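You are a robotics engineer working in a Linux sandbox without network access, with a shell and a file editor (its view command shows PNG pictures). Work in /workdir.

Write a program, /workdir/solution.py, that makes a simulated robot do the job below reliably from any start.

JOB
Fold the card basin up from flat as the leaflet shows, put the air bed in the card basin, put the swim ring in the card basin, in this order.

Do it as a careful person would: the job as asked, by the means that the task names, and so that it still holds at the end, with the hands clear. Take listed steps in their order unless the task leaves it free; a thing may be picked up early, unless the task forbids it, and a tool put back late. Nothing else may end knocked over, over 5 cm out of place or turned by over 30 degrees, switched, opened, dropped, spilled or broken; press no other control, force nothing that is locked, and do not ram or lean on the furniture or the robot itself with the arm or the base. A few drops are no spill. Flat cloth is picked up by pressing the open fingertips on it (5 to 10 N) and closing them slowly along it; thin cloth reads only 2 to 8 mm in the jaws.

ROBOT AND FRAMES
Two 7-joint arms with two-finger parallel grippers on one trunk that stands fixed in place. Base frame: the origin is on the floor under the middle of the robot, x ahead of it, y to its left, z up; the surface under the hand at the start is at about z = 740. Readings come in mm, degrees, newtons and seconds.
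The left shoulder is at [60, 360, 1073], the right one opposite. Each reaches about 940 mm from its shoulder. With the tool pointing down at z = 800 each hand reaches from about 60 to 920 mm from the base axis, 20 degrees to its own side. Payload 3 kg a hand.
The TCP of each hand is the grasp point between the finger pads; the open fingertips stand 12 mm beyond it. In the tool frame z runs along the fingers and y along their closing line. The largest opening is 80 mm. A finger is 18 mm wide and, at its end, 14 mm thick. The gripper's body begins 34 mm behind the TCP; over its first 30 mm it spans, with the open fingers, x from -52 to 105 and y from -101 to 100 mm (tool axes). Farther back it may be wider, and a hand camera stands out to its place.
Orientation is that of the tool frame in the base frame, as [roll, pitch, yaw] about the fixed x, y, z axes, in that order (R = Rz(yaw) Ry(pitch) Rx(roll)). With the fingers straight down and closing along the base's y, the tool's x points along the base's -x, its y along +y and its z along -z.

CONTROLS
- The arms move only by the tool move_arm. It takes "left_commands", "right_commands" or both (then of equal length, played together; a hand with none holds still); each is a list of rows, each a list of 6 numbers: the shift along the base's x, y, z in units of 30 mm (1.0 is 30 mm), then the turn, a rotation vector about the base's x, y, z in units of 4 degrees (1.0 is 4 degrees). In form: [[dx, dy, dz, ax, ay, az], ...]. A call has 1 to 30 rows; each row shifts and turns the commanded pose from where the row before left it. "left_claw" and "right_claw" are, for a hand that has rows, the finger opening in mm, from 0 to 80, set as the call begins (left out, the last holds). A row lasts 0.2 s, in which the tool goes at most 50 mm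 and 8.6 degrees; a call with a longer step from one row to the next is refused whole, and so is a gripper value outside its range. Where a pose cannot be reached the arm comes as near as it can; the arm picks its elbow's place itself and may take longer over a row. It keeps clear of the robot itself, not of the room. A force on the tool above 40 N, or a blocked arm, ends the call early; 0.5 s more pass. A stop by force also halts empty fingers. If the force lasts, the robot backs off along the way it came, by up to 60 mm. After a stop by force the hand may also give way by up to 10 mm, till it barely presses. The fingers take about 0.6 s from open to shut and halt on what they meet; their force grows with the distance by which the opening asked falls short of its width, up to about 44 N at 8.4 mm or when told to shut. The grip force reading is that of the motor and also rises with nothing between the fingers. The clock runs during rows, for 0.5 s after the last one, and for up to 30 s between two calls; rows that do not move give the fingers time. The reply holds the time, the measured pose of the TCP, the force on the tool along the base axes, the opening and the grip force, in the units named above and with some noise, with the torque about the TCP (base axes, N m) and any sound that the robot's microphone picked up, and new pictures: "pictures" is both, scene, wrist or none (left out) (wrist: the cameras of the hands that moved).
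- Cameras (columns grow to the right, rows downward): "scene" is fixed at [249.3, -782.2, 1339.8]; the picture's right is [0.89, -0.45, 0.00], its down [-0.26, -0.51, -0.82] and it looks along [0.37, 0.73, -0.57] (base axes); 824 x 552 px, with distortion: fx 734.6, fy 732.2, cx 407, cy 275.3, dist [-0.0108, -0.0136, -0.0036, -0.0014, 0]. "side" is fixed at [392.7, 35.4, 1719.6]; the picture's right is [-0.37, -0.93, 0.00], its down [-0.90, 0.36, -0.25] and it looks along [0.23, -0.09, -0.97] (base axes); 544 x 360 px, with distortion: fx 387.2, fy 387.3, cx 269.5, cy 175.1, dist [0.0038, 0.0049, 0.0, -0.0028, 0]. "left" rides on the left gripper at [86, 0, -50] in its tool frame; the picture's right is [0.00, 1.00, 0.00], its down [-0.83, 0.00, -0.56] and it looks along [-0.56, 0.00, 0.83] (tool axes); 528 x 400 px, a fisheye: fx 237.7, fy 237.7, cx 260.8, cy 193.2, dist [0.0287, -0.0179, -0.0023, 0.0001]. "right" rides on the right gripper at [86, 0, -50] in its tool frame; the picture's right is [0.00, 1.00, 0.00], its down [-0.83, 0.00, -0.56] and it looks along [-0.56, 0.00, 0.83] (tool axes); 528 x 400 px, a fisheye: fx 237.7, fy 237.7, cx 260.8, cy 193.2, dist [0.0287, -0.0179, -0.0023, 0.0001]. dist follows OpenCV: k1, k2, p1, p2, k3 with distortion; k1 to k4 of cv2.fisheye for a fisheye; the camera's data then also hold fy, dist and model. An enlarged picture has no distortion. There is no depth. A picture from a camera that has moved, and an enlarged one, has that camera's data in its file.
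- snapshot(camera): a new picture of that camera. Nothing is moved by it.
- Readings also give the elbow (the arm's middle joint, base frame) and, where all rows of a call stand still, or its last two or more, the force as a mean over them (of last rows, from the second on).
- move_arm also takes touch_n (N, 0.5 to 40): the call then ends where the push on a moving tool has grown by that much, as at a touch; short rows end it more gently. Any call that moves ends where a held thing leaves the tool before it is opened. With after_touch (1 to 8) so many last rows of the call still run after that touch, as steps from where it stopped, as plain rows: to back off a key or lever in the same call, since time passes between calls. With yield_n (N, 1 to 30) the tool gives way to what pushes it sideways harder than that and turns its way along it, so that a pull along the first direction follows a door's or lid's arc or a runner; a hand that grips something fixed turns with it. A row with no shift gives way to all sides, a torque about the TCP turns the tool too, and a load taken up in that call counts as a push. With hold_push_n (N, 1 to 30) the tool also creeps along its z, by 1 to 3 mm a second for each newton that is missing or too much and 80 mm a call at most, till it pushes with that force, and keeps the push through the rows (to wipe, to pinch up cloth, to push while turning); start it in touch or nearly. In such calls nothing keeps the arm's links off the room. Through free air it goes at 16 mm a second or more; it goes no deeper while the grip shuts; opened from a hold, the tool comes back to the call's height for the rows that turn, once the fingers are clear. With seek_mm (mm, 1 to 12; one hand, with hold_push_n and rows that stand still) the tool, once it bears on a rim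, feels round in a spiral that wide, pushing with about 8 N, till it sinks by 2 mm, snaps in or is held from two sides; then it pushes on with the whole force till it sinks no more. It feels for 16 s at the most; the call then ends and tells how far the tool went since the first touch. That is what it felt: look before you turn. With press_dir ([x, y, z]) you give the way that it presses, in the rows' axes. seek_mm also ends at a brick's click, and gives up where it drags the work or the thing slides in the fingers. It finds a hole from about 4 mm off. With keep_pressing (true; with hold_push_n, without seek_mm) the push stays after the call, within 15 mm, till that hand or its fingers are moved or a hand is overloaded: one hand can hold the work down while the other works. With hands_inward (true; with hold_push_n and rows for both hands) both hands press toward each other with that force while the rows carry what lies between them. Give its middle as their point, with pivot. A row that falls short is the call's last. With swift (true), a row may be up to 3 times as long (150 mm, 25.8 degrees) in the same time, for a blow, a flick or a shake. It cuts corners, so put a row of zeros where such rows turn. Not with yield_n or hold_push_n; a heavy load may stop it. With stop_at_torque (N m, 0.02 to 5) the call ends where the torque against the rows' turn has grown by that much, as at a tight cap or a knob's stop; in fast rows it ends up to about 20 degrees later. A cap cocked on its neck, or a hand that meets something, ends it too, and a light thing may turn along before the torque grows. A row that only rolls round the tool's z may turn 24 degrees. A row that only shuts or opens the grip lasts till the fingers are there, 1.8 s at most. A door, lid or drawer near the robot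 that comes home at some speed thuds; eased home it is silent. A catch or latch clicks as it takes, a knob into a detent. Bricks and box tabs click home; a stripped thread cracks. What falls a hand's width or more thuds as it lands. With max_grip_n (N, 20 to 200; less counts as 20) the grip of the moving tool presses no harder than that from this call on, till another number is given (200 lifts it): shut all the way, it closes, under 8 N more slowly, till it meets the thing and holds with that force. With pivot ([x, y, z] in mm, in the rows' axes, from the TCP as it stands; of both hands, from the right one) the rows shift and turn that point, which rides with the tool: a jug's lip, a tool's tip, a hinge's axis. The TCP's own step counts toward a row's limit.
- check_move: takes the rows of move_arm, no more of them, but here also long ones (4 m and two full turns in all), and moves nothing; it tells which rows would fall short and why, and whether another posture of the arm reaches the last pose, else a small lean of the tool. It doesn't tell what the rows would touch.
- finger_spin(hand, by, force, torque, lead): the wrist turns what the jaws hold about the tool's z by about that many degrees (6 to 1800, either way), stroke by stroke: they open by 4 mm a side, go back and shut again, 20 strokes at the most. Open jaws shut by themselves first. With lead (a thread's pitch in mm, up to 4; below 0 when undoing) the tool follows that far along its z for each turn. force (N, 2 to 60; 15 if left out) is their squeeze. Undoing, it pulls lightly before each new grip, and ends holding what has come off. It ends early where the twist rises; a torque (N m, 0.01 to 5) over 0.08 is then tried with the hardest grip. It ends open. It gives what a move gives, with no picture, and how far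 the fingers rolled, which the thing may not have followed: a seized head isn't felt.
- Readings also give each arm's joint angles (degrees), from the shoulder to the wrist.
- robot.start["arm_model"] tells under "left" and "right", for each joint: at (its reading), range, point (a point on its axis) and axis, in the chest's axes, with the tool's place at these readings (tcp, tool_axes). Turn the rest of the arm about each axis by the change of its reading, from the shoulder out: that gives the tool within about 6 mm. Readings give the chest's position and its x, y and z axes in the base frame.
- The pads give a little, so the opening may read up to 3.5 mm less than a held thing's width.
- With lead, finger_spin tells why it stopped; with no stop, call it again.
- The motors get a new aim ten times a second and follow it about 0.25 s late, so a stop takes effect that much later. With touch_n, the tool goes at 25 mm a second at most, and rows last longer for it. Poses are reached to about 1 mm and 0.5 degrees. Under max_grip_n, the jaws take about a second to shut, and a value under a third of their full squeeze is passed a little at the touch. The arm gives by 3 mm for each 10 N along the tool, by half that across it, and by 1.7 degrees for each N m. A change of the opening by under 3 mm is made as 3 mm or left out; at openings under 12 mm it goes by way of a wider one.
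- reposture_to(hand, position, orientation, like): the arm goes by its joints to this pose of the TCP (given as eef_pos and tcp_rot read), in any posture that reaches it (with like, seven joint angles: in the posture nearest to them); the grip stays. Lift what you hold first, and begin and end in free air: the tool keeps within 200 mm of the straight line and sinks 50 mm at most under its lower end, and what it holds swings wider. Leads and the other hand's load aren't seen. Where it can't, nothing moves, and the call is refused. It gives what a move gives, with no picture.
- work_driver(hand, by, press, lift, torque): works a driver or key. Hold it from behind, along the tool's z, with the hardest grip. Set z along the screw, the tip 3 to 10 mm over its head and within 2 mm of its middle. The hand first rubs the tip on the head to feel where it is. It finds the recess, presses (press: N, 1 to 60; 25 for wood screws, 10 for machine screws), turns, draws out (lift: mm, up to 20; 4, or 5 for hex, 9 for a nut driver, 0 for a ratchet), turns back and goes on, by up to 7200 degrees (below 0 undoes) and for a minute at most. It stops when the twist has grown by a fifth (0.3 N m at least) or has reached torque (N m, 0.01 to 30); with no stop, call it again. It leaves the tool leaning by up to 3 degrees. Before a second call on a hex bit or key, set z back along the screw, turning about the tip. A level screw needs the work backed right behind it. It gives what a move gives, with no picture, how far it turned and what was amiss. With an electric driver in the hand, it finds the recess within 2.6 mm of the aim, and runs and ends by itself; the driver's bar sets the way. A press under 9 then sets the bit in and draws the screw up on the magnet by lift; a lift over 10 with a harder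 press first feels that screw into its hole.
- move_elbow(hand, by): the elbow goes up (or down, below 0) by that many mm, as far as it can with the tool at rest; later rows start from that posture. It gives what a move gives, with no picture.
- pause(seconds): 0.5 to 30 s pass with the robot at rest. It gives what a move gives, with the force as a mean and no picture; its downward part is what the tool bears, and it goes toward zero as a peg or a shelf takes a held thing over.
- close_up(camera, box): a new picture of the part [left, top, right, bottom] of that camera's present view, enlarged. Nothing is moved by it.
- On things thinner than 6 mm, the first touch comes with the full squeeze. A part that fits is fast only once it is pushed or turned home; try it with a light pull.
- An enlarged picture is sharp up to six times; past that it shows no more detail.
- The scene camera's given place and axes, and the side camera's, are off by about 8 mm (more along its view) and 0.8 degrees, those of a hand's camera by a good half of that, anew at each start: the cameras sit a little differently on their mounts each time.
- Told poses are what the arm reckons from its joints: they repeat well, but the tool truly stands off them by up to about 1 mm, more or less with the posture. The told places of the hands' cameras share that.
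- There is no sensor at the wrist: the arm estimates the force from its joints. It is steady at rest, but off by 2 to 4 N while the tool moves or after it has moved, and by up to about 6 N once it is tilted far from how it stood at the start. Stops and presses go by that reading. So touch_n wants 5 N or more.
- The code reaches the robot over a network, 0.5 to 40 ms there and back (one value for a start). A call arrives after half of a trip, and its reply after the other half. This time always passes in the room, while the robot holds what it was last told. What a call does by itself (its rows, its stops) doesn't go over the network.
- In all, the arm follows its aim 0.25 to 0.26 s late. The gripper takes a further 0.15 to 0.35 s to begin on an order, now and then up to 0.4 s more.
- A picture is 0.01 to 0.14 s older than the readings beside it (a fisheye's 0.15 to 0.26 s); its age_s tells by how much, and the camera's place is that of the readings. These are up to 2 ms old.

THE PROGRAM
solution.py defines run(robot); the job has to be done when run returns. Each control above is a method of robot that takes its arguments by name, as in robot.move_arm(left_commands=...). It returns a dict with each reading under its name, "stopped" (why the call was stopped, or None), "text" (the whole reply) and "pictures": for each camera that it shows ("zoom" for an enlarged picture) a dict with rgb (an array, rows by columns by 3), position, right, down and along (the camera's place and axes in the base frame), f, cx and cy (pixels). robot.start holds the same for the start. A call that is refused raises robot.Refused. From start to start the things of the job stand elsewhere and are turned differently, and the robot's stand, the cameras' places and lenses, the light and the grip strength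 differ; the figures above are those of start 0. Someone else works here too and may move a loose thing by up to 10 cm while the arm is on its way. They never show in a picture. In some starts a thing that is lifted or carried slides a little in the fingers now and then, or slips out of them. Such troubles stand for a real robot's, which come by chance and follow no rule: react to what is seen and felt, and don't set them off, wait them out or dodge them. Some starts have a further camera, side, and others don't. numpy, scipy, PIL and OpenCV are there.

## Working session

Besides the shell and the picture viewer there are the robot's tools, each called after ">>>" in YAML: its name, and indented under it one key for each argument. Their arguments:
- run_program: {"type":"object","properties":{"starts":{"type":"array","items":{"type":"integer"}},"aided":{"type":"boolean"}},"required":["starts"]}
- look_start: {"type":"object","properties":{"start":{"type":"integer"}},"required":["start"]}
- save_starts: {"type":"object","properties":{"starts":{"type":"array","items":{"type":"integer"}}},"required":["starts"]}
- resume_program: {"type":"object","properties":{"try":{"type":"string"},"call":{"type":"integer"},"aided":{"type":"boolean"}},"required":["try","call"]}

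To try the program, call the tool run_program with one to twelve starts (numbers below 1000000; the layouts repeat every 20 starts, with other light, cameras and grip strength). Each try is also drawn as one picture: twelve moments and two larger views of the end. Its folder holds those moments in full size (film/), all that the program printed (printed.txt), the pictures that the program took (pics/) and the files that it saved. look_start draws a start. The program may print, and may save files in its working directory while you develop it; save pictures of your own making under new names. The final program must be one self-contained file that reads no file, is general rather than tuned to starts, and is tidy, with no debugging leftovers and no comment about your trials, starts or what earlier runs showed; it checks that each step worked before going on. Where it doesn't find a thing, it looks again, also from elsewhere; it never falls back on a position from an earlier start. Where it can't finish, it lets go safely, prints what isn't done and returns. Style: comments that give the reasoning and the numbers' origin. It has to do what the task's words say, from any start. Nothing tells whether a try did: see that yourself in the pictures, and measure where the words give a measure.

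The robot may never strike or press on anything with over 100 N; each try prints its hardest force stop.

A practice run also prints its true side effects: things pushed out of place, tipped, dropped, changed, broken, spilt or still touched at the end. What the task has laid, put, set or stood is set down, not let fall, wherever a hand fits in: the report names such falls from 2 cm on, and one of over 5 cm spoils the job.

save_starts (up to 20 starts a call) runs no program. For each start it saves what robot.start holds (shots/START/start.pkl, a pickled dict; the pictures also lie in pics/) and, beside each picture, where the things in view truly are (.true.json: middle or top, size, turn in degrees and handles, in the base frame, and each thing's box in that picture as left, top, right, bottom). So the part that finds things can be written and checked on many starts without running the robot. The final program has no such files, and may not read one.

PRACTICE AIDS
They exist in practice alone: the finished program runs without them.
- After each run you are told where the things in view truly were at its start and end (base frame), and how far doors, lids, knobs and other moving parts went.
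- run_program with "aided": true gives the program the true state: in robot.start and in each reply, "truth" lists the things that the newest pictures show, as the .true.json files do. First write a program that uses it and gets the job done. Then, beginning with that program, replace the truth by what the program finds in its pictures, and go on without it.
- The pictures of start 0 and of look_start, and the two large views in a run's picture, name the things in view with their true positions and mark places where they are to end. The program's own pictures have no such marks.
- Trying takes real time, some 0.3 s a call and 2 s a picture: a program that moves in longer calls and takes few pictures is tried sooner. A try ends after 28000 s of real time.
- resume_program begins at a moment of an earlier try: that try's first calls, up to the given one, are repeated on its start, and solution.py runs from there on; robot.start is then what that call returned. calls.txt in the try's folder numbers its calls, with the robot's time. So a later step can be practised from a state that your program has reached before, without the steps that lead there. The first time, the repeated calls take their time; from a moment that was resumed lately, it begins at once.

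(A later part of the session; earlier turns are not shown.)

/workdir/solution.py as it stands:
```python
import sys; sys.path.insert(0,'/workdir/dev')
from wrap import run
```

```bash
cd /workdir; ./mk final; wc -l solution.py; mkdir -p keep; cp -r src keep/src_077
```

```text
1307 solution.py
```

>>> run_program:
  starts: [113,114,115]

```text
start 113: the program ran to its end; ended at 637 s after 378 calls; force stops 0; side effects: none; picture: runs/078_start113/film.png
truly, at the start (base frame, mm): card basin middle [613.0, -105.0, 741.0], turned 44.0 degrees; air bed middle [694.0, -391.0, 749.0], turned 180.0 degrees; card basin top [610.0, -102.0, 742.0], turned 44.0 degrees; swim ring middle [652.0, 183.0, 749.0], turned -121.0 degrees; card basin left inner wall middle [486.0, -226.0, 741.0], turned to 0.0 degrees (shut 90.0, open 0.0); card basin left wall top middle [505.0, -209.0, 741.0], turned to 0.0 degrees (shut 90.0, open 0.0); card basin left front ear middle [583.0, -259.0, 741.0], turned to 0.0 degrees (shut 90.0, open 0.0); card basin left outer wall middle [523.0, -191.0, 741.0], turned to 0.0 degrees (shut 90.0, open 0.0); card basin left back ear middle [458.0, -128.0, 741.0], turned to 0.0 degrees (shut 90.0, open 0.0); card basin front wall middle [677.0, -171.0, 741.0], turned to 0.0 degrees (shut 90.0, open 0.0); card basin right back ear middle [643.0, 50.0, 741.0], turned to 0.0 degrees (shut 90.0, open 0.0); card basin back wall middle [549.0, -38.0, 741.0], turned to -0.0 degrees (shut 90.0, open 0.0); card basin right outer wall middle [703.0, -18.0, 741.0], turned to 0.0 degrees (shut 90.0, open 0.0); card basin right wall top middle [721.0, 0.0, 741.0], turned to 0.0 degrees (shut 90.0, open 0.0); card basin right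 inner wall middle [740.0, 17.0, 741.0], turned to 0.0 degrees (shut 90.0, open 0.0)
truly, at the end (base frame, mm): card basin middle [523.0, 17.0, 741.0], turned -91.0 degrees; air bed middle [521.0, -20.0, 751.0], turned 89.0 degrees; card basin top [527.0, 17.0, 742.0], turned -91.0 degrees; swim ring middle [522.0, 62.0, 751.0], turned 148.0 degrees; card basin right wall top middle [522.0, -82.0, 788.0], turned to 88.4 degrees (shut 90.0, open 0.0); card basin left wall top middle [524.0, 116.0, 788.0], turned to 88.8 degrees (shut 90.0, open 0.0); card basin right outer wall middle [522.0, -84.0, 765.0], turned to 89.4 degrees (shut 90.0, open 0.0); card basin left outer wall middle [524.0, 118.0, 765.0], turned to 89.4 degrees (shut 90.0, open 0.0); card basin left front ear middle [486.0, 116.0, 763.0], turned to 89.6 degrees (shut 90.0, open 0.0); card basin right front ear middle [483.0, -81.0, 763.0], turned to 89.6 degrees (shut 90.0, open 0.0); card basin right inner wall middle [522.0, -79.0, 765.0], turned to 90.7 degrees (shut 90.0, open 0.0); card basin left inner wall middle [524.0, 113.0, 765.0], turned to 90.3 degrees (shut 90.0, open 0.0); card basin right back ear middle [560.0, -82.0, 763.0], turned to 89.6 degrees (shut 90.0, open 0.0); card basin left back ear middle [563.0, 115.0, 763.0], turned to 89.6 degrees (shut 90.0, open 0.0); card basin front wall middle [454.0, 18.0, 765.0], turned to 89.3 degrees (shut 90.0, open 0.0); card basin back wall middle [592.0, 16.0, 765.0], turned to 89.3 degrees (shut 90.0, open 0.0)
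truly, parts that move: card basin left inner wall turns from 90 (shut) to 0 (open) degrees: 0 at the start, 0 to 96.7 on the way, 90.3 at the end; card basin left wall top turns from 90 (shut) to 0 (open) degrees: 0 at the start, 0 to 103.9 on the way, 88.8 at the end; card basin left front ear turns from 90 (shut) to 0 (open) degrees: 0 at the start, -8.6 to 151.7 on the way, 89.6 at the end; card basin left outer wall turns from 90 (shut) to 0 (open) degrees: 0 at the start, 0 to 90.5 on the way, 89.4 at the end; card basin left back ear turns from 90 (shut) to 0 (open) degrees: 0 at the start, -9.6 to 151.4 on the way, 89.6 at the end; card basin front wall turns from 90 (shut) to 0 (open) degrees: 0 at the start, 0 to 145 on the way, 89.3 at the end; card basin right back ear turns from 90 (shut) to 0 (open) degrees: 0 at the start, -9.6 to 152.1 on the way, 89.6 at the end; card basin back wall turns from 90 (shut) to 0 (open) degrees: -0 at the start, -0 to 145.5 on the way, 89.3 at the end
Done: the basin is folded, with the air bed and the swim ring in it.

start 114: the program ran to its end; ended at 633 s after 364 calls; force stops 0; side effects: none; picture: runs/078_start114/film.png
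truly, at the start (base frame, mm): card basin middle [587.0, -91.0, 741.0], turned 89.0 degrees; air bed middle [606.0, -419.0, 749.0], turned -4.0 degrees; card basin top [583.0, -91.0, 742.0], turned 89.0 degrees; swim ring middle [623.0, 168.0, 749.0], turned -88.0 degrees; card basin left inner wall middle [583.0, -267.0, 741.0], turned to 0.0 degrees (shut 90.0, open 0.0); card basin left wall top middle [583.0, -241.0, 741.0], turned to 0.0 degrees (shut 90.0, open 0.0); card basin left back ear middle [493.0, -217.0, 741.0], turned to 0.0 degrees (shut 90.0, open 0.0); card basin left outer wall middle [584.0, -215.0, 741.0], turned to 0.0 degrees (shut 90.0, open 0.0); card basin right inner wall middle [591.0, 85.0, 741.0], turned to 0.0 degrees (shut 90.0, open 0.0); card basin right front ear middle [680.0, 35.0, 741.0], turned to 0.0 degrees (shut 90.0, open 0.0); card basin right wall top middle [590.0, 59.0, 741.0], turned to 0.0 degrees (shut 90.0, open 0.0); card basin right outer wall middle [590.0, 33.0, 741.0], turned to 0.0 degrees (shut 90.0, open 0.0); card basin left front ear middle [674.0, -222.0, 741.0], turned to 0.0 degrees (shut 90.0, open 0.0); card basin right back ear middle [499.0, 40.0, 741.0], turned to 0.0 degrees (shut 90.0, open 0.0); card basin back wall middle [495.0, -89.0, 741.0], turned to -0.0 degrees (shut 90.0, open 0.0); card basin front wall middle [679.0, -93.0, 741.0], turned to 0.0 degrees (shut 90.0, open 0.0)
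truly, at the end (base frame, mm): card basin middle [525.0, 20.0, 741.0], turned -92.0 degrees; air bed middle [521.0, -14.0, 751.0], turned -92.0 degrees; card basin top [529.0, 19.0, 742.0], turned -92.0 degrees; swim ring middle [527.0, 65.0, 751.0], turned -180.0 degrees; card basin right wall top middle [522.0, -79.0, 788.0], turned to 90.0 degrees (shut 90.0, open 0.0); card basin left wall top middle [529.0, 118.0, 788.0], turned to 88.7 degrees (shut 90.0, open 0.0); card basin right outer wall middle [522.0, -81.0, 765.0], turned to 89.4 degrees (shut 90.0, open 0.0); card basin left outer wall middle [529.0, 121.0, 765.0], turned to 89.4 degrees (shut 90.0, open 0.0); card basin left front ear middle [490.0, 119.0, 763.0], turned to 89.6 degrees (shut 90.0, open 0.0); card basin right inner wall middle [522.0, -76.0, 765.0], turned to 89.1 degrees (shut 90.0, open 0.0); card basin right front ear middle [483.0, -78.0, 763.0], turned to 89.6 degrees (shut 90.0, open 0.0); card basin left inner wall middle [529.0, 115.0, 765.0], turned to 90.4 degrees (shut 90.0, open 0.0); card basin right back ear middle [560.0, -80.0, 763.0], turned to 89.6 degrees (shut 90.0, open 0.0); card basin left back ear middle [567.0, 117.0, 763.0], turned to 89.6 degrees (shut 90.0, open 0.0); card basin front wall middle [457.0, 22.0, 765.0], turned to 89.3 degrees (shut 90.0, open 0.0); card basin back wall middle [594.0, 17.0, 765.0], turned to 89.3 degrees (shut 90.0, open 0.0)
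truly, parts that move: card basin left inner wall turns from 90 (shut) to 0 (open) degrees: 0 at the start, 0 to 104.3 on the way, 90.4 at the end; card basin left wall top turns from 90 (shut) to 0 (open) degrees: 0 at the start, 0 to 103.8 on the way, 88.7 at the end; card basin left back ear turns from 90 (shut) to 0 (open) degrees: 0 at the start, -11.4 to 151.6 on the way, 89.6 at the end; card basin left outer wall turns from 90 (shut) to 0 (open) degrees: 0 at the start, -0.1 to 90.5 on the way, 89.4 at the end; card basin right inner wall turns from 90 (shut) to 0 (open) degrees: 0 at the start, 0 to 95.4 on the way, 89.1 at the end; card basin right front ear turns from 90 (shut) to 0 (open) degrees: 0 at the start, -10.1 to 152.9 on the way, 89.6 at the end; card basin right wall top turns from 90 (shut) to 0 (open) degrees: 0 at the start, 0 to 104 on the way, 90 at the end; card basin right outer wall turns from 90 (shut) to 0 (open) degrees: 0 at the start, 0 to 90.5 on the way, 89.4 at the end
Done: the basin is folded, with the air bed and the swim ring in it.

start 115: the program ran to its end; ended at 641 s after 368 calls; force stops 0; side effects: none; picture: runs/078_start115/film.png
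truly, at the start (base frame, mm): card basin middle [541.0, -100.0, 741.0], turned -106.0 degrees; air bed middle [524.0, -408.0, 749.0], turned -74.0 degrees; card basin top [545.0, -101.0, 742.0], turned -106.0 degrees; swim ring middle [545.0, 237.0, 749.0], turned -88.0 degrees; card basin right inner wall middle [492.0, -269.0, 741.0], turned to 0.0 degrees (shut 90.0, open 0.0); card basin right wall top middle [499.0, -244.0, 741.0], turned to 0.0 degrees (shut 90.0, open 0.0); card basin right front ear middle [418.0, -198.0, 741.0], turned to 0.0 degrees (shut 90.0, open 0.0); card basin right outer wall middle [506.0, -220.0, 741.0], turned to 0.0 degrees (shut 90.0, open 0.0); card basin right back ear middle [592.0, -249.0, 741.0], turned to 0.0 degrees (shut 90.0, open 0.0); card basin left inner wall middle [590.0, 69.0, 741.0], turned to 0.0 degrees (shut 90.0, open 0.0); card basin left wall top middle [582.0, 44.0, 741.0], turned to 0.0 degrees (shut 90.0, open 0.0); card basin left outer wall middle [575.0, 20.0, 741.0], turned to 0.0 degrees (shut 90.0, open 0.0); card basin left back ear middle [664.0, -1.0, 741.0], turned to 0.0 degrees (shut 90.0, open 0.0); card basin front wall middle [452.0, -74.0, 741.0], turned to 0.0 degrees (shut 90.0, open 0.0); card basin left front ear middle [489.0, 49.0, 741.0], turned to 0.0 degrees (shut 90.0, open 0.0); card basin back wall middle [629.0, -125.0, 741.0], turned to -0.0 degrees (shut 90.0, open 0.0)
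truly, at the end (base frame, mm): card basin middle [430.0, 19.0, 741.0], turned 91.0 degrees; air bed middle [429.0, -13.0, 751.0], turned -89.0 degrees; card basin top [426.0, 19.0, 742.0], turned 91.0 degrees; swim ring middle [430.0, 66.0, 751.0], turned -176.0 degrees; card basin left wall top middle [432.0, -80.0, 788.0], turned to 88.2 degrees (shut 90.0, open 0.0); card basin right wall top middle [428.0, 118.0, 788.0], turned to 88.6 degrees (shut 90.0, open 0.0); card basin left outer wall middle [432.0, -82.0, 765.0], turned to 89.4 degrees (shut 90.0, open 0.0); card basin left inner wall middle [432.0, -77.0, 765.0], turned to 91.8 degrees (shut 90.0, open 0.0); card basin left front ear middle [471.0, -79.0, 763.0], turned to 89.6 degrees (shut 90.0, open 0.0); card basin right outer wall middle [428.0, 120.0, 765.0], turned to 89.4 degrees (shut 90.0, open 0.0); card basin right front ear middle [467.0, 118.0, 763.0], turned to 89.6 degrees (shut 90.0, open 0.0); card basin right inner wall middle [428.0, 115.0, 765.0], turned to 90.8 degrees (shut 90.0, open 0.0); card basin left back ear middle [394.0, -80.0, 763.0], turned to 89.6 degrees (shut 90.0, open 0.0); card basin right back ear middle [390.0, 117.0, 763.0], turned to 89.6 degrees (shut 90.0, open 0.0); card basin front wall middle [499.0, 20.0, 765.0], turned to 89.3 degrees (shut 90.0, open 0.0); card basin back wall middle [361.0, 18.0, 765.0], turned to 89.3 degrees (shut 90.0, open 0.0)
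truly, parts that move: card basin right inner wall turns from 90 (shut) to 0 (open) degrees: 0 at the start, 0 to 104.4 on the way, 90.8 at the end; card basin right wall top turns from 90 (shut) to 0 (open) degrees: 0 at the start, 0 to 104.1 on the way, 88.6 at the end; card basin right front ear turns from 90 (shut) to 0 (open) degrees: 0 at the start, -10.4 to 152.1 on the way, 89.6 at the end; card basin right outer wall turns from 90 (shut) to 0 (open) degrees: 0 at the start, 0 to 90.5 on the way, 89.4 at the end; card basin right back ear turns from 90 (shut) to 0 (open) degrees: 0 at the start, -9.8 to 151.7 on the way, 89.6 at the end; card basin left inner wall turns from 90 (shut) to 0 (open) degrees: 0 at the start, 0 to 105 on the way, 91.8 at the end; card basin left wall top turns from 90 (shut) to 0 (open) degrees: 0 at the start, 0 to 103.9 on the way, 88.2 at the end; card basin left outer wall turns from 90 (shut) to 0 (open) degrees: 0 at the start, 0 to 90.5 on the way, 89.4 at the end
Done: the basin is folded, with the air bed and the swim ring in it.
```

```bash
cd /workdir && ls && wc -l src/*.py && cat mk && cat src/1_base.py
```

```text
dev
keep
lg
mk
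pics
pl
runs
shots
solution.py
src
start0
tmp
trb
v2
  160 src/1_base.py
  255 src/2_vision.py
  103 src/3_arms.py
  106 src/4_geom.py
  683 src/5_job.py
 1307 total
#!/bin/bash
# builds dev/main.py from src; with "final" also copies it to solution.py, with "dev" makes the logging wrapper
cd /workdir; cat src/[1-9]_*.py > dev/main.py; python3 -c "import sys; sys.path.insert(0,'dev'); import main" || exit 1
[ "$1" = final ] && cp dev/main.py solution.py
[ "$1" = dev ] && printf "import sys; sys.path.insert(0,'/workdir/dev')\nfrom wrap import run\n" > solution.py
exit 0
"""Fold a roll-end card basin with two hands, then put the air bed and the swim ring in it.

Units are mm, degrees and newtons. The card's own frame has u across the floor (away
from the robot), v along it (to the robot's left) and its height above the table.
A `side` is -1 for the near long wall and +1 for the far one, an `end` -1 for the
right and +1 for the left.
"""
import re
from dataclasses import dataclass

import cv2
import numpy as np
from scipy.optimize import least_squares
from scipy.spatial.transform import Rotation

X, Y, Z = np.eye(3)
HANDS = ('left', 'right')
END = {'left': 1, 'right': -1}
OTHER = {'left': 'right', 'right': 'left'}

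TABLE = 740.0       # height of the table top, from the robot's description
TIP = 12.0          # the fingertips stand this far beyond the TCP
FINGER = 14.0       # a finger's thickness along the closing line
PALM = 34.0         # the gripper's body begins this far behind the TCP

# The blank, measured in pictures. It is 2 mm thick and creased in its middle plane.
HALF_U, HALF_V = 68.5, 101.0        # from the floor's middle to its creases
WALL = 46.5                         # a long wall, from crease to edge
EAR_V = 98.0                        # the ears' creases
OUTER, TOP, INNER = 47.0, 5.0, 45.6  # an end flap: outer wall, wall top, inner wall
TAB = 1.7                           # the two tabs on the inner wall's edge
INSIDE_V = HALF_V - TOP - 1         # from the middle to the inner face of a finished end wall


class Snag(Exception):
    """A move or a check has failed; the step may be tried again."""


def turned(axis, degrees):
    return Rotation.from_rotvec(np.asarray(axis, float) * degrees, degrees=True).as_matrix()


def down(yaw):
    """Fingers straight down. At yaw 0 they close along y, with the camera toward the robot."""
    return turned(Z, yaw) @ np.diag([-1.0, 1.0, -1.0])


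def across(hand, yaw=0.0):
    """Fingers down and closing across a card of this yaw, the camera on the hand's outer side."""
    return down(yaw - 90 * END[hand])


def ray(degrees, first=np.array([1.0, 0.0]), second=np.array([0.0, 1.0])):
    """The unit vector that many degrees from `first` toward `second`."""
    return np.cos(np.radians(degrees)) * first + np.sin(np.radians(degrees)) * second


def wrapped(degrees, period=360):
    return (degrees + period / 2) % period - period / 2


# ---------------------------------------------------------------- the card

class Outline:
    """A panel's polygon in its own plane, with points every 5 mm along its edges."""

    def __init__(self, corners):
        corners = np.array(corners, float)
        rim, marks, tangents = [], [], []
        for a, b in zip(corners, np.roll(corners, -1, axis=0)):
            length = np.linalg.norm(b - a)
            rim += list(np.linspace(a, b, int(length / 20) + 1, endpoint=False))
            count = int(length / 5)
            marks += list(np.linspace(a, b, count + 1, endpoint=False)[1:])
            tangents += [(b - a) / length] * count
        self.rim, self.marks, self.tangents = np.array(rim), np.array(marks), np.array(tangents)


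def strip(root, tip, length):
    return Outline([(-root, 0), (root, 0), (tip, length), (-tip, length)])


FLOOR_PANEL = Outline([(u * HALF_U, v * HALF_V) for u, v in ((-1, -1), (1, -1), (1, 1), (-1, 1))])
WALL_PANEL = strip(98.7, 98.7, WALL)
EAR_PANEL = Outline([(1.5, 0), (44.5, 0), (42, 42), (29.5, 65.4), (1.5, 65.4)])
TABBED_HALF = [(66, 0), (63.5, INNER), (47, INNER), (47, INNER + TAB), (25, INNER + TAB), (25, INNER)]
INNER_PANEL = Outline(TABBED_HALF + [(-u, out) for u, out in reversed(TABBED_HALF)])
FLAP_PANELS = ((strip(69.3, 69.3, OUTER), OUTER), (strip(69.3, 66, TOP), TOP), (INNER_PANEL, INNER))

PLACE = ['x', 'y', 'yaw']
WALLS = [('wall', side) for side in (-1, 1)]
EARS = [('ear', side, end) for side in (-1, 1) for end in (-1, 1)]
FLAPS = {end: [('flap', end, crease) for crease in range(3)] for end in (-1, 1)}
CREASES = WALLS + EARS + FLAPS[-1] + FLAPS[1]


class Card(dict):
    """The floor's place (x, y, yaw) and the angle of every crease, 0 when flat."""

    @classmethod
    def flat(cls, x, y, yaw):
        return cls(dict.fromkeys(CREASES, 0.0), x=x, y=y, yaw=yaw)

    def changed(self, values):
        return Card({**self, **values})

    def half_turned(self):
        """The same card with its sides and ends named the other way round."""
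        card = self.changed({'yaw': wrapped(self['yaw'] + 180)})
        for _, side in WALLS:
            card['wall', side] = self['wall', -side]
        for _, side, end in EARS:
            card['ear', side, end] = self['ear', -side, -end]
        for _, end, crease in FLAPS[-1] + FLAPS[1]:
            card['flap', end, crease] = self['flap', -end, crease]
        return card

    @property
    def u(self):
        return ray(self['yaw'], X, Y)

    @property
    def v(self):
        return ray(self['yaw'] + 90, X, Y)

    def point(self, u=0.0, v=0.0, height=0.0):
        return np.array([self['x'], self['y'], TABLE + height]) + u * self.u + v * self.v

    def local(self, point):
        offset = np.asarray(point)[:2] - (self['x'], self['y'])
        return offset @ self.u[:2], offset @ self.v[:2]

    def panels(self):
        """Each panel as its outline, its origin and its two axes."""
        middle, u, v = self.point(height=1), self.u, self.v
        yield FLOOR_PANEL, middle, np.array([u, v])
        for side in (-1, 1):
            root, angle = middle + side * HALF_U * u, self['wall', side]
            up, inward = ray(angle, side * u, Z), ray(angle + 90, side * u, Z)
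            yield WALL_PANEL, root, np.array([v, up])
            for end in (-1, 1):
                out = ray(self['ear', side, end], end * v, inward)
                yield EAR_PANEL, root + end * EAR_V * v, np.array([up, out])
        for end in (-1, 1):
            root, angle = middle + end * HALF_V * v, 0.0
            for crease, (outline, length) in zip(FLAPS[end], FLAP_PANELS):
                angle += self[crease]
                out = ray(angle, end * v, Z)
                yield outline, root, np.array([u, out])
                root = root + length * out

    def rims(self):
        return [origin + outline.rim @ axes for outline, origin, axes in self.panels()]

    def marks(self, ahead=0.0):
        """The points along all edges, moved that far along their edges."""
        return np.vstack([origin + (outline.marks + ahead * outline.tangents) @ axes
                          for outline, origin, axes in self.panels()])
```

```bash
cd /workdir && cat src/2_vision.py
```

```text
# ---------------------------------------------------------------- seeing

def sampled(image, pixels):
    pixels = pixels.astype(np.float32)
    return cv2.remap(image, pixels[..., 0], pixels[..., 1], cv2.INTER_LINEAR)


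def opened(mask, size):
    return cv2.morphologyEx(mask.astype(np.uint8), cv2.MORPH_OPEN, np.ones((size, size), np.uint8))


def blobs(mask):
    """The (row, column) indices of each connected part of a mask, the largest first."""
    count, labels = cv2.connectedComponents(mask.astype(np.uint8))
    sizes = np.bincount(labels.ravel(), minlength=count)[1:]
    return [np.argwhere(labels == label + 1) for label in np.argsort(-sizes)[:6]]


class View:
    """A picture of a hand's camera, sorted into colours by ratios that shadows don't change."""

    def __init__(self, hand, picture, mounts):
        self.hand, self.lens, self.mounts = hand, picture, mounts
        self.place = np.array(picture['position'], float)
        self.axes = np.array([picture[name] for name in ('right', 'down', 'along')], float).T
        rgb = cv2.GaussianBlur(picture['rgb'].astype(np.float32), (0, 0), 0.8)
        r, g, b = np.moveaxis(rgb + 1, -1, 0)
        lit = rgb.max(axis=-1) > 25
        table = lit & (r > 1.35 * b) & (r > g) & (r < 1.6 * g) & (g < 2.2 * b)
        if table.sum() > 2000:
            # Each camera has its own cast: balance it to the wood's hue in neutral light.
            r, b = r * 1.23 / np.median((r / g)[table]), b * np.median((g / b)[table]) / 1.44
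        rows, columns = np.indices(lit.shape)
        gripper = (rows > 335) | (rows > 250) & (np.abs(columns - picture['cx']) > 62)    # when open
        self.warmth = r - b     # linear in the colour, so half-way is the middle of a blurred edge
        self.colours = {name: (mask & lit).astype(np.float32) for name, mask in {
            'card': (g > 1.22 * r) & (b > 1.15 * r),
            'wood': (r > 1.35 * b) & (r > g) & (r < 1.6 * g) & (g > 1.1 * b) & (g < 2.2 * b),
            'bare': (g < 1.03 * r) & (b < 1.03 * r) & (r < 1.6 * g) & (g < 2.2 * b) & (r > 35) & ~gripper,
            'yellow': (g > 2.6 * b) & (r > g) & (r < 1.55 * g),
            'orange': (r > 3.2 * b) & (r >= 1.55 * g),
            'pink': (r > 1.4 * g) & (b > 1.1 * g),
            'white': (r < 1.3 * b) & (g < 1.15 * r) & (g > 70),
        }.items()}

    def project(self, points, mount=None):
        """Pixels of base points. `mount` is how the camera truly sits: a shift and a turn."""
        mount = self.mounts[self.hand] if mount is None else mount
        local = ((points - self.place) @ self.axes - mount[:3]) @ turned(mount[3:], 1)
        radius = np.hypot(local[..., 0], local[..., 1]) + 1e-9
        angle = np.arctan2(radius, local[..., 2])
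        held = np.minimum(angle, 1.2)   # the lens's polynomial holds only within its picture
        scale = angle * np.polyval([*self.lens['dist'][3::-1], 1], held ** 2) / radius
        return np.stack([self.lens['cx'] + self.lens['f'] * scale * local[..., 0],
                         self.lens['cy'] + self.lens['fy'] * scale * local[..., 1]], axis=-1)

    def shows(self, colour, points):
        return sampled(self.colours[colour], self.project(points)) > 0.5

    def silhouette(self, card):
        rims = card.rims()
        pixels = np.round(16 * self.project(np.vstack(rims))).astype(np.int32)
        mask = np.zeros(self.warmth.shape, np.uint8)
        for polygon in np.split(pixels, np.cumsum([len(rim) for rim in rims])[:-1]):
            cv2.fillPoly(mask, [polygon], 1, shift=4)
        return mask

    def agreement(self, card):
        """Pixels of card colour inside the model's silhouette, less those of bare table or floor."""
        inside = self.silhouette(card) > 0
        return float(self.colours['card'][inside].sum() - self.colours['bare'][inside].sum())

    def border(self, card):
        """Which marks lie on the silhouette, with their pixels and outward normals."""
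        pixels = self.project(card.marks())
        along = self.project(card.marks(ahead=1)) - pixels
        normals = along[:, ::-1] * (1, -1) / (np.linalg.norm(along, axis=1, keepdims=True) + 1e-9)
        beside = pixels[:, None] + np.array([-2.5, 2.5])[:, None] * normals[:, None]
        covered = sampled(self.silhouette(card), beside) > 0
        chosen = np.flatnonzero(covered[:, 0] != covered[:, 1])
        return chosen, pixels[chosen], (normals * np.where(covered[:, :1], 1, -1))[chosen]

    def edges(self, card, reach):
        """For the silhouette's marks, the nearest place within `reach` pixels where the card ends."""
        chosen, pixels, normals = self.border(card)
        if not len(chosen):
            return chosen, pixels, normals
        steps = np.arange(-reach - 3, reach + 3.1, 0.5)
        lines = pixels[:, None] + steps[:, None] * normals[:, None]
        warmth = sampled(self.warmth, lines)
        # Judge each place by the colours 3 pixels (6 steps) to either side, clear of the blur.
        inner, outer = warmth[:, :-13], warmth[:, 13:]
        before, after = warmth[:, 6:-7] - (inner + outer) / 2, warmth[:, 7:-6] - (inner + outer) / 2
        good = ((sampled(self.colours['card'], lines)[:, :-13] > 0.5)
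                & (sampled(self.colours['bare'], lines)[:, 13:] > 0.5) & (before <= 0) & (after > 0))
        offsets = np.where(good, steps[6:-7] + 0.5 * before / np.minimum(before - after, -1e-6), np.inf)
        offset = offsets[np.arange(len(chosen)), np.abs(offsets).argmin(axis=1)]
        found = np.isfinite(offset)
        return chosen[found], pixels[found] + offset[found, None] * normals[found], normals[found]

    def misfit(self, card):
        """How many of the silhouette's marks the picture bears out, and how many it contradicts."""
        _, pixels, normals = self.border(card)
        if not len(pixels):
            return 0, 0
        beside = pixels[:, None] + np.array([-3.0, 3.0])[:, None] * normals[:, None]
        cyan, wood = (sampled(self.colours[name], beside) > 0.5 for name in ('card', 'wood'))
        return int((cyan[:, 0] & wood[:, 1]).sum()), int((wood[:, 0] | cyan[:, 1]).sum())

    def astray(self, card):
        """Table inside the silhouette and card just outside it, as a share of its area."""
        inside = self.silhouette(card)
        core, near, far = (grow(inside, np.ones((size, size), np.uint8)) > 0
                           for grow, size in ((cv2.erode, 9), (cv2.dilate, 9), (cv2.dilate, 41)))
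        return (self.colours['wood'][core].sum() + self.colours['card'][far & ~near].sum()) / max(inside.sum(), 1)


def rough_fit(views, guess, free):
    """Walk the free values, in shrinking steps, to where the silhouette covers the most card."""
    def score(card):
        # A small price on straying keeps an angle that no view shows at its expected value.
        return (sum(view.agreement(card) for view in views)
                - sum(2 * abs(card[key] - guess[key]) for key in free if key not in PLACE))

    card, best = guess, score(guess)
    for step in (48, 24, 12, 6, 3):
        improved = True
        while improved:
            improved = False
            for key in free:
                for change in (step, -step):
                    trial = card.changed({key: card[key] + change / (3 if key == 'yaw' else 1)})
                    if key in PLACE or 0 <= trial[key] <= 150:
                        value = score(trial)
                        if value > best:
                            card, best, improved = trial, value, True
    return card


def fine_fit(views, card, free, mounts=None):
    """Lay the silhouette on the edges in the pictures. Given `mounts`, fit and update them too."""
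    def unpack(values):
        fitted = dict(zip(HANDS, values[len(free):].reshape(-1, 6)))
        return card.changed(dict(zip(free, values))), fitted

    def residuals(values, matches):
        trial, fitted = unpack(values)
        marks = trial.marks()
        gaps = [((view.project(marks[chosen], fitted.get(view.hand)) - pixels) * normals).sum(axis=1)
                for view, (chosen, pixels, normals) in zip(views, matches)]
        return np.concatenate(gaps + [(values - expected) / spread])

    values = np.array([card[key] for key in free], float)
    spread = [100.0 if key in PLACE else 10.0 for key in free]
    if mounts:
        values = np.concatenate([values, np.zeros(12)])
        spread += 2 * ([5.0] * 3 + [0.5] * 3)   # the stated errors of a hand's camera
    expected, spread = values.copy(), np.array(spread)
    for reach, softness in ((14, 4.0), (7, 1.5), (4, 0.6), (3, 0.5)):
        matches = [view.edges(unpack(values)[0], reach) for view in views]
        values = least_squares(residuals, values, args=(matches,), loss='cauchy', f_scale=softness,
                               max_nfev=12).x
        if mounts:
            mounts.update(unpack(values)[1])
    return unpack(values)[0]


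def fits(views, card):
    """Whether the pictures bear out this card along at least 400 mm of edge, and little else."""
    agreeing, contradicting = np.sum([view.misfit(card) for view in views], axis=0)
    return agreeing >= 80 and contradicting <= 0.12 * agreeing


def table_grid(height, pitch):
    """Points over the part of the table that the arms reach."""
    xs, ys = np.meshgrid(np.arange(150.0, 900, pitch), np.arange(-620.0, 620, pitch), indexing='ij')
    return np.stack([xs, ys, np.full(xs.shape, TABLE + height)], axis=-1)


def find_blank(views):
    """The flat blank, from the largest patch of its colour; the leaflet's drawings are far smaller."""
    grid = table_grid(1, 4)
    patches = blobs(opened(np.any([view.shows('card', grid) for view in views], axis=0), 3))
    if not patches or len(patches[0]) * 4 ** 2 < 15000:     # a fifth of the blank's area
        return None
    x, y, _ = grid[tuple(patches[0].T)].mean(axis=0)
    trials = [rough_fit(views, Card.flat(x, y, yaw), PLACE) for yaw in (-60, 0, 60)]
    card = max(trials, key=lambda trial: sum(view.agreement(trial) for view in views))
    return card.changed({'yaw': wrapped(card['yaw'], 180)})


def find_edge(views):
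    """The x of the table's front edge, which runs along y: where the wood ends for good."""
    grid = table_grid(0, 2)
    found = []
    for view in views:
        near = grid[:, np.abs(grid[0, :, 1] - view.place[1]) < 220]
        wood = opened(view.shows('wood', near), 5) > 0
        seen = sampled(np.ones_like(view.warmth), view.project(near)) > 0.5
        cyan = view.shows('card', near)
        for column in np.flatnonzero(wood.any(axis=0)):
            first = wood[:, column].argmax()
            before = slice(max(first - 10, 0), first)
            if first and seen[before, column].all() and not cyan[before, column].any():
                found.append(near[first, column, 0] - 1)
    found = np.array(found)
    if len(found) < 40:
        return None
    # The arms hide parts of the edge, so take the value on which most columns agree.
    mode = found[np.argmax([(np.abs(found - x) <= 3).sum() for x in found])]
    agreeing = found[np.abs(found - mode) <= 4]
    return float(agreeing.mean()) if len(agreeing) >= 40 else None


@dataclass
class Toy:
    name: str
    width: float                # between the jaws
    length: float
    place: np.ndarray = None    # where it was last seen, on the table's plane
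    yaw: float = 0.0            # of its length

    def patches(self, view, grid):
        """Patches of the grid, at half the toy's height, that have its colours."""
        if self.name == 'swim ring':
            yellow = view.shows('yellow', grid)
            painted = cv2.morphologyEx((yellow | view.shows('orange', grid)).astype(np.uint8),
                                       cv2.MORPH_CLOSE, np.ones((3, 3), np.uint8))
            yield from (patch for patch in blobs(painted) if yellow[tuple(patch.T)].mean() > 0.3)
            return
        pink, white = view.shows('pink', grid), view.shows('white', grid)
        for tubes in blobs(opened(pink, 3)):
            if len(tubes) * 2 ** 2 > 0.35 * self.width * self.length:
                # The white pillow covers one end of the pink tubes.
                near = np.linalg.norm(grid - grid[tuple(tubes.T)].mean(axis=0), axis=-1) < 62
                yield blobs(opened((pink | white) & near, 3))[0]

    def find(self, views):
        """Take the toy's place from the steepest view that shows it whole. False if none does."""
        grid, sightings = table_grid(10, 2), []
        for view in views:
            for patch in self.patches(view, grid):
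                points = grid[tuple(patch.T)][:, :2].astype(np.float32)
                middle, sides, angle = cv2.minAreaRect(points)
                slant = np.linalg.norm(view.place[:2] - middle) / (view.place[2] - TABLE)
                # Seen aslant, the toy's 18 mm of height add to its outline on both sides alike.
                excess = np.sort(sides) - (self.width, self.length)
                if slant < 2 and np.all((-9 < excess) & (excess < 8 + 18 * slant)):
                    sightings.append((slant, middle, angle + 90 * (sides[1] > sides[0])))
        if sightings:
            _, middle, self.yaw = min(sightings)
            self.place = np.array([*middle, TABLE])
        return bool(sightings)
```

```bash
cd /workdir && cat src/3_arms.py src/4_geom.py
```

```text
# ---------------------------------------------------------------- moving

def lean_and_yaw(hand, rotation):
    """A tool's orientation as a lean from straight down and a yaw within the wrist's range."""
    axis = np.cross(-Z, rotation[:, 2])
    sine = np.linalg.norm(axis)
    lean = axis / max(sine, 1e-9) * np.degrees(np.arctan2(sine, -rotation[2, 2]))
    back = turned(lean, -1) @ -rotation[:, 0]
    middle = -50 * END[hand]    # of the last joint's travel
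    return lean, middle + wrapped(np.degrees(np.arctan2(back[1], back[0])) - middle)


class Arms:
    """Moves the hands through absolute poses, and counts the clicks that are heard."""

    def __init__(self, robot):
        self.robot, self.reading, self.clicks = robot, robot.start, 0
        self.aim = {hand: self.measured(hand) for hand in HANDS}

    def measured(self, hand):
        rotation = Rotation.from_euler('xyz', self.reading[hand + '_tcp_rot'], degrees=True)
        return np.array(self.reading[hand + '_eef_pos'], float), rotation.as_matrix()

    def width(self, hand):
        return self.reading[hand + '_gripper_width']

    def call(self, control, **arguments):
        try:
            self.reading = getattr(self.robot, control)(**arguments)
        except self.robot.Refused as refusal:
            raise Snag(f'{control} was refused: {refusal}') from refusal
        self.clicks += sum(line.count('click') for line in self.reading['text'].split('\n')
                           if line.startswith('heard'))

    def track(self, hand, way, step, turn):
        """One pose a row. `way` lists (position, rotation) or (position, rotation, rows)."""
        poses = [self.aim[hand]]
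        for position, rotation, *rows in way:
            start = poses[-1][0]
            (lean0, yaw0), (lean1, yaw1) = (lean_and_yaw(hand, r) for r in (poses[-1][1], rotation))
            needed = max(np.linalg.norm(position - start) / step,
                         np.hypot(np.linalg.norm(lean1 - lean0), yaw1 - yaw0) / turn)
            count = rows[0] if rows else max(1, int(np.ceil(needed)))
            for share in np.arange(1, count + 1) / count:
                poses.append((start + share * (position - start),
                              turned(lean0 + share * (lean1 - lean0), 1) @ down(yaw0 + share * (yaw1 - yaw0))))
        return poses[1:]

    def rows(self, hand, poses):
        return [[*map(float, (p1 - p0) / 30), *map(float, Rotation.from_matrix(r1 @ r0.T).as_rotvec(degrees=True) / 4)]
                for (p0, r0), (p1, r1) in zip([self.aim[hand]] + poses, poses)]

    def move(self, ways, jaws=None, step=20, turn=6, carrying=False, **options):
        """Play the hands' ways together; `jaws` are the openings set as they begin.

        The robot also stops when a springy flap leaves the fingers. That only counts
        when `carrying`; otherwise the rest of the way is played from there.
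        """
        tracks = {hand: self.track(hand, ways.get(hand, []), step, turn) or [self.aim[hand]] for hand in HANDS}
        length = max(map(len, tracks.values()))
        tracks = {hand: poses + poses[-1:] * (length - len(poses)) for hand, poses in tracks.items()}
        claws = {hand + '_claw': float(opening) for hand, opening in (jaws or {}).items()}
        done = 0
        while done < length:
            parts = {hand: poses[done:done + 30] for hand, poses in tracks.items()}
            self.call('move_arm', **{hand + '_commands': self.rows(hand, parts[hand]) for hand in HANDS},
                      **claws, **options)
            stopped, text, claws = self.reading['stopped'], self.reading['text'], {}
            if not stopped and 'out of reach' not in text:
                self.aim = {hand: poses[-1] for hand, poses in parts.items()}
                done += 30
                continue
            self.aim = {hand: self.measured(hand) for hand in HANDS}
            left_tool = re.search(r'row (\d+).*held thing left', text)
            if left_tool and not carrying:
                done += max(1, int(left_tool.group(1)))
            elif stopped and not left_tool and 'touch_n' in options:
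                return
            else:
                raise Snag(stopped or 'a pose is out of reach')

    def grip(self, hand, opening, rows=1, **options):
        """Set the jaws with the hands at rest. A row that shuts them lasts till they are there."""
        self.move({hand: [(*self.aim[hand], rows)]}, {hand: opening}, **options)

    def drawn_back(self, hand, distance):
        position, rotation = self.aim[hand]
        return position - distance * rotation[:, 2], rotation

    def raised(self, hand, height):
        position, rotation = self.aim[hand]
        return np.array([*position[:2], max(position[2], height)]), rotation

    def take_posture(self, hand, joints):
        """Keep the tool where it is and bring the arm into the posture nearest to these joints."""
        position, rotation = self.aim[hand]
        try:
            self.call('reposture_to', hand=hand, position=position.tolist(), like=list(joints),
                      orientation=Rotation.from_matrix(rotation).as_euler('xyz', degrees=True).tolist())
        except Snag:
            pass    # nothing has moved, and the rows will tell if this posture won't do


# ---------------------------------------------------------------- where the fingers go

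class LongWall:
    """Poses at one long wall, by its angle from flat, for a hand that closes across it at v."""

    def __init__(self, card, side, v, hand, lift=0.0):
        self.crease = card.point(side * HALF_U, v, 1 + lift)
        self.out, self.upright = side * card.u, across(hand, card['yaw'])

    def along(self, angle):
        return ray(angle, self.out, Z)

    def face(self, angle):
        """The normal of the wall's inner face."""
        return self.along(angle + 90)

    def outside(self, angle, radius=WALL):
        """A point on the wall's outer face; by default its edge."""
        return self.crease + radius * self.along(angle) - self.face(angle)

    def tool(self, angle):
        return turned(np.cross(self.out, Z), angle - 90) @ self.upright

    def grip(self, angle, radius=34.0):
        """The fingers in the wall's plane, the TCP that far from the crease."""
        return self.crease + radius * self.along(angle), self.tool(angle)

    def pad(self, point, angle, opening, depth, gap=0.0):
        """The outer finger's pad `gap` short of a point, its tip `depth` past it, leaning like a wall."""
        return point + (opening / 2 - gap) * self.face(angle) - (depth - TIP) * self.along(angle), self.tool(angle)


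def ear_pose(card, side, end, wall_angle, ear_angle, opening):
    """The pose at which a finger's back pushes an ear that stands at this angle.

    The fingers lie parallel to the ear's crease and touch it 38 mm out, short of its
    slanted corner. They start 40 degrees round, so that only the finger's edge touches
    and the hand stays off the wall, and end flat against the ear.
    """
    up, inward = ray(wall_angle, side * card.u, Z), ray(wall_angle + 90, side * card.u, Z)

    def way(angle):
        return ray(angle, end * card.v, inward)

    heading = 40 + ear_angle * 50 / 90
    closing, sideways, reach = way(heading), way(heading - 90), opening / 2 + FINGER
    tips = (card.point(side * HALF_U, end * EAR_V, 1) + 38 * way(ear_angle) + 1.5 * way(ear_angle - 90)
            - reach * closing + 9 * sideways)    # 9: half a finger's width
    lowest = tips[2] - reach * abs(closing[2]) - 9 * abs(sideways[2])
    position = tips + up * ((TABLE + 5 - lowest) / up[2] + TIP)     # 5 mm clear of the table
    return position, np.stack([sideways, np.cross(-up, sideways), -up], axis=1)


class EndFlap:
    """Poses at one end flap for a hand that closes along v.

    Points are (out, height): outward from the floor's end crease, and above the table.
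    """

    def __init__(self, card, end, opening):
        self.card, self.end, self.opening = card, end, opening

    def pose(self, point, lean, offset):
        """The fingertips at `point`, leaning outward; `offset` picks the spot on the closing line."""
        out, height = np.asarray(point, float) + TIP * ray(90 - lean) - offset * ray(-lean)
        return (self.card.point(0, self.end * (HALF_V + out), height),
                turned(self.card.u, -self.end * lean) @ down(self.card['yaw']))

    def outer_pad(self, point, lean, rows=3):
        return (*self.pose(point, lean, self.opening / 2), rows)

    def inner_pad(self, point, lean, rows=3):
        return (*self.pose(point, lean, -self.opening / 2), rows)

    def inner_back(self, point, lean, rows=3):
        """The corner of the inner finger's back, which is bevelled by 2 mm."""
        return (*self.pose(point, lean, -self.opening / 2 - FINGER + 2), rows)

    @staticmethod
    def tip(tilt, outer, inner):
        """The flap's free edge, by the floor's tilt about its other end and the walls' angles to it."""
        return ((-2 * HALF_V, 0) + 2 * HALF_V * ray(tilt) + ray(tilt + 90) + OUTER * ray(tilt + outer)
                + TOP * ray(tilt + (outer + inner) / 2) + INNER * ray(tilt + inner))

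    @staticmethod
    def over(angle, radius, outer=90):
        """A point on the inner wall's back, by its angle and that of the outer wall to the table."""
        return (0, 1) + OUTER * ray(outer) + radius * ray(angle) + ray(angle - 90)


def gap_to(card, point, half_u, half_v):
    """How far a point lies outside a rectangle round the card's middle."""
    u, v = card.local(point)
    return np.hypot(max(abs(u) - half_u, 0), max(abs(v) - half_v, 0))


def part_way(first, last, share):
    """The card that share of the straight way from one place to another."""
    return first.changed({key: first[key] + share * (last[key] - first[key]) for key in PLACE})


def between(first, last, count):
    """Cards in even steps from one place to another, without the first."""
    return [part_way(first, last, share) for share in np.arange(1, count + 1) / count]
```

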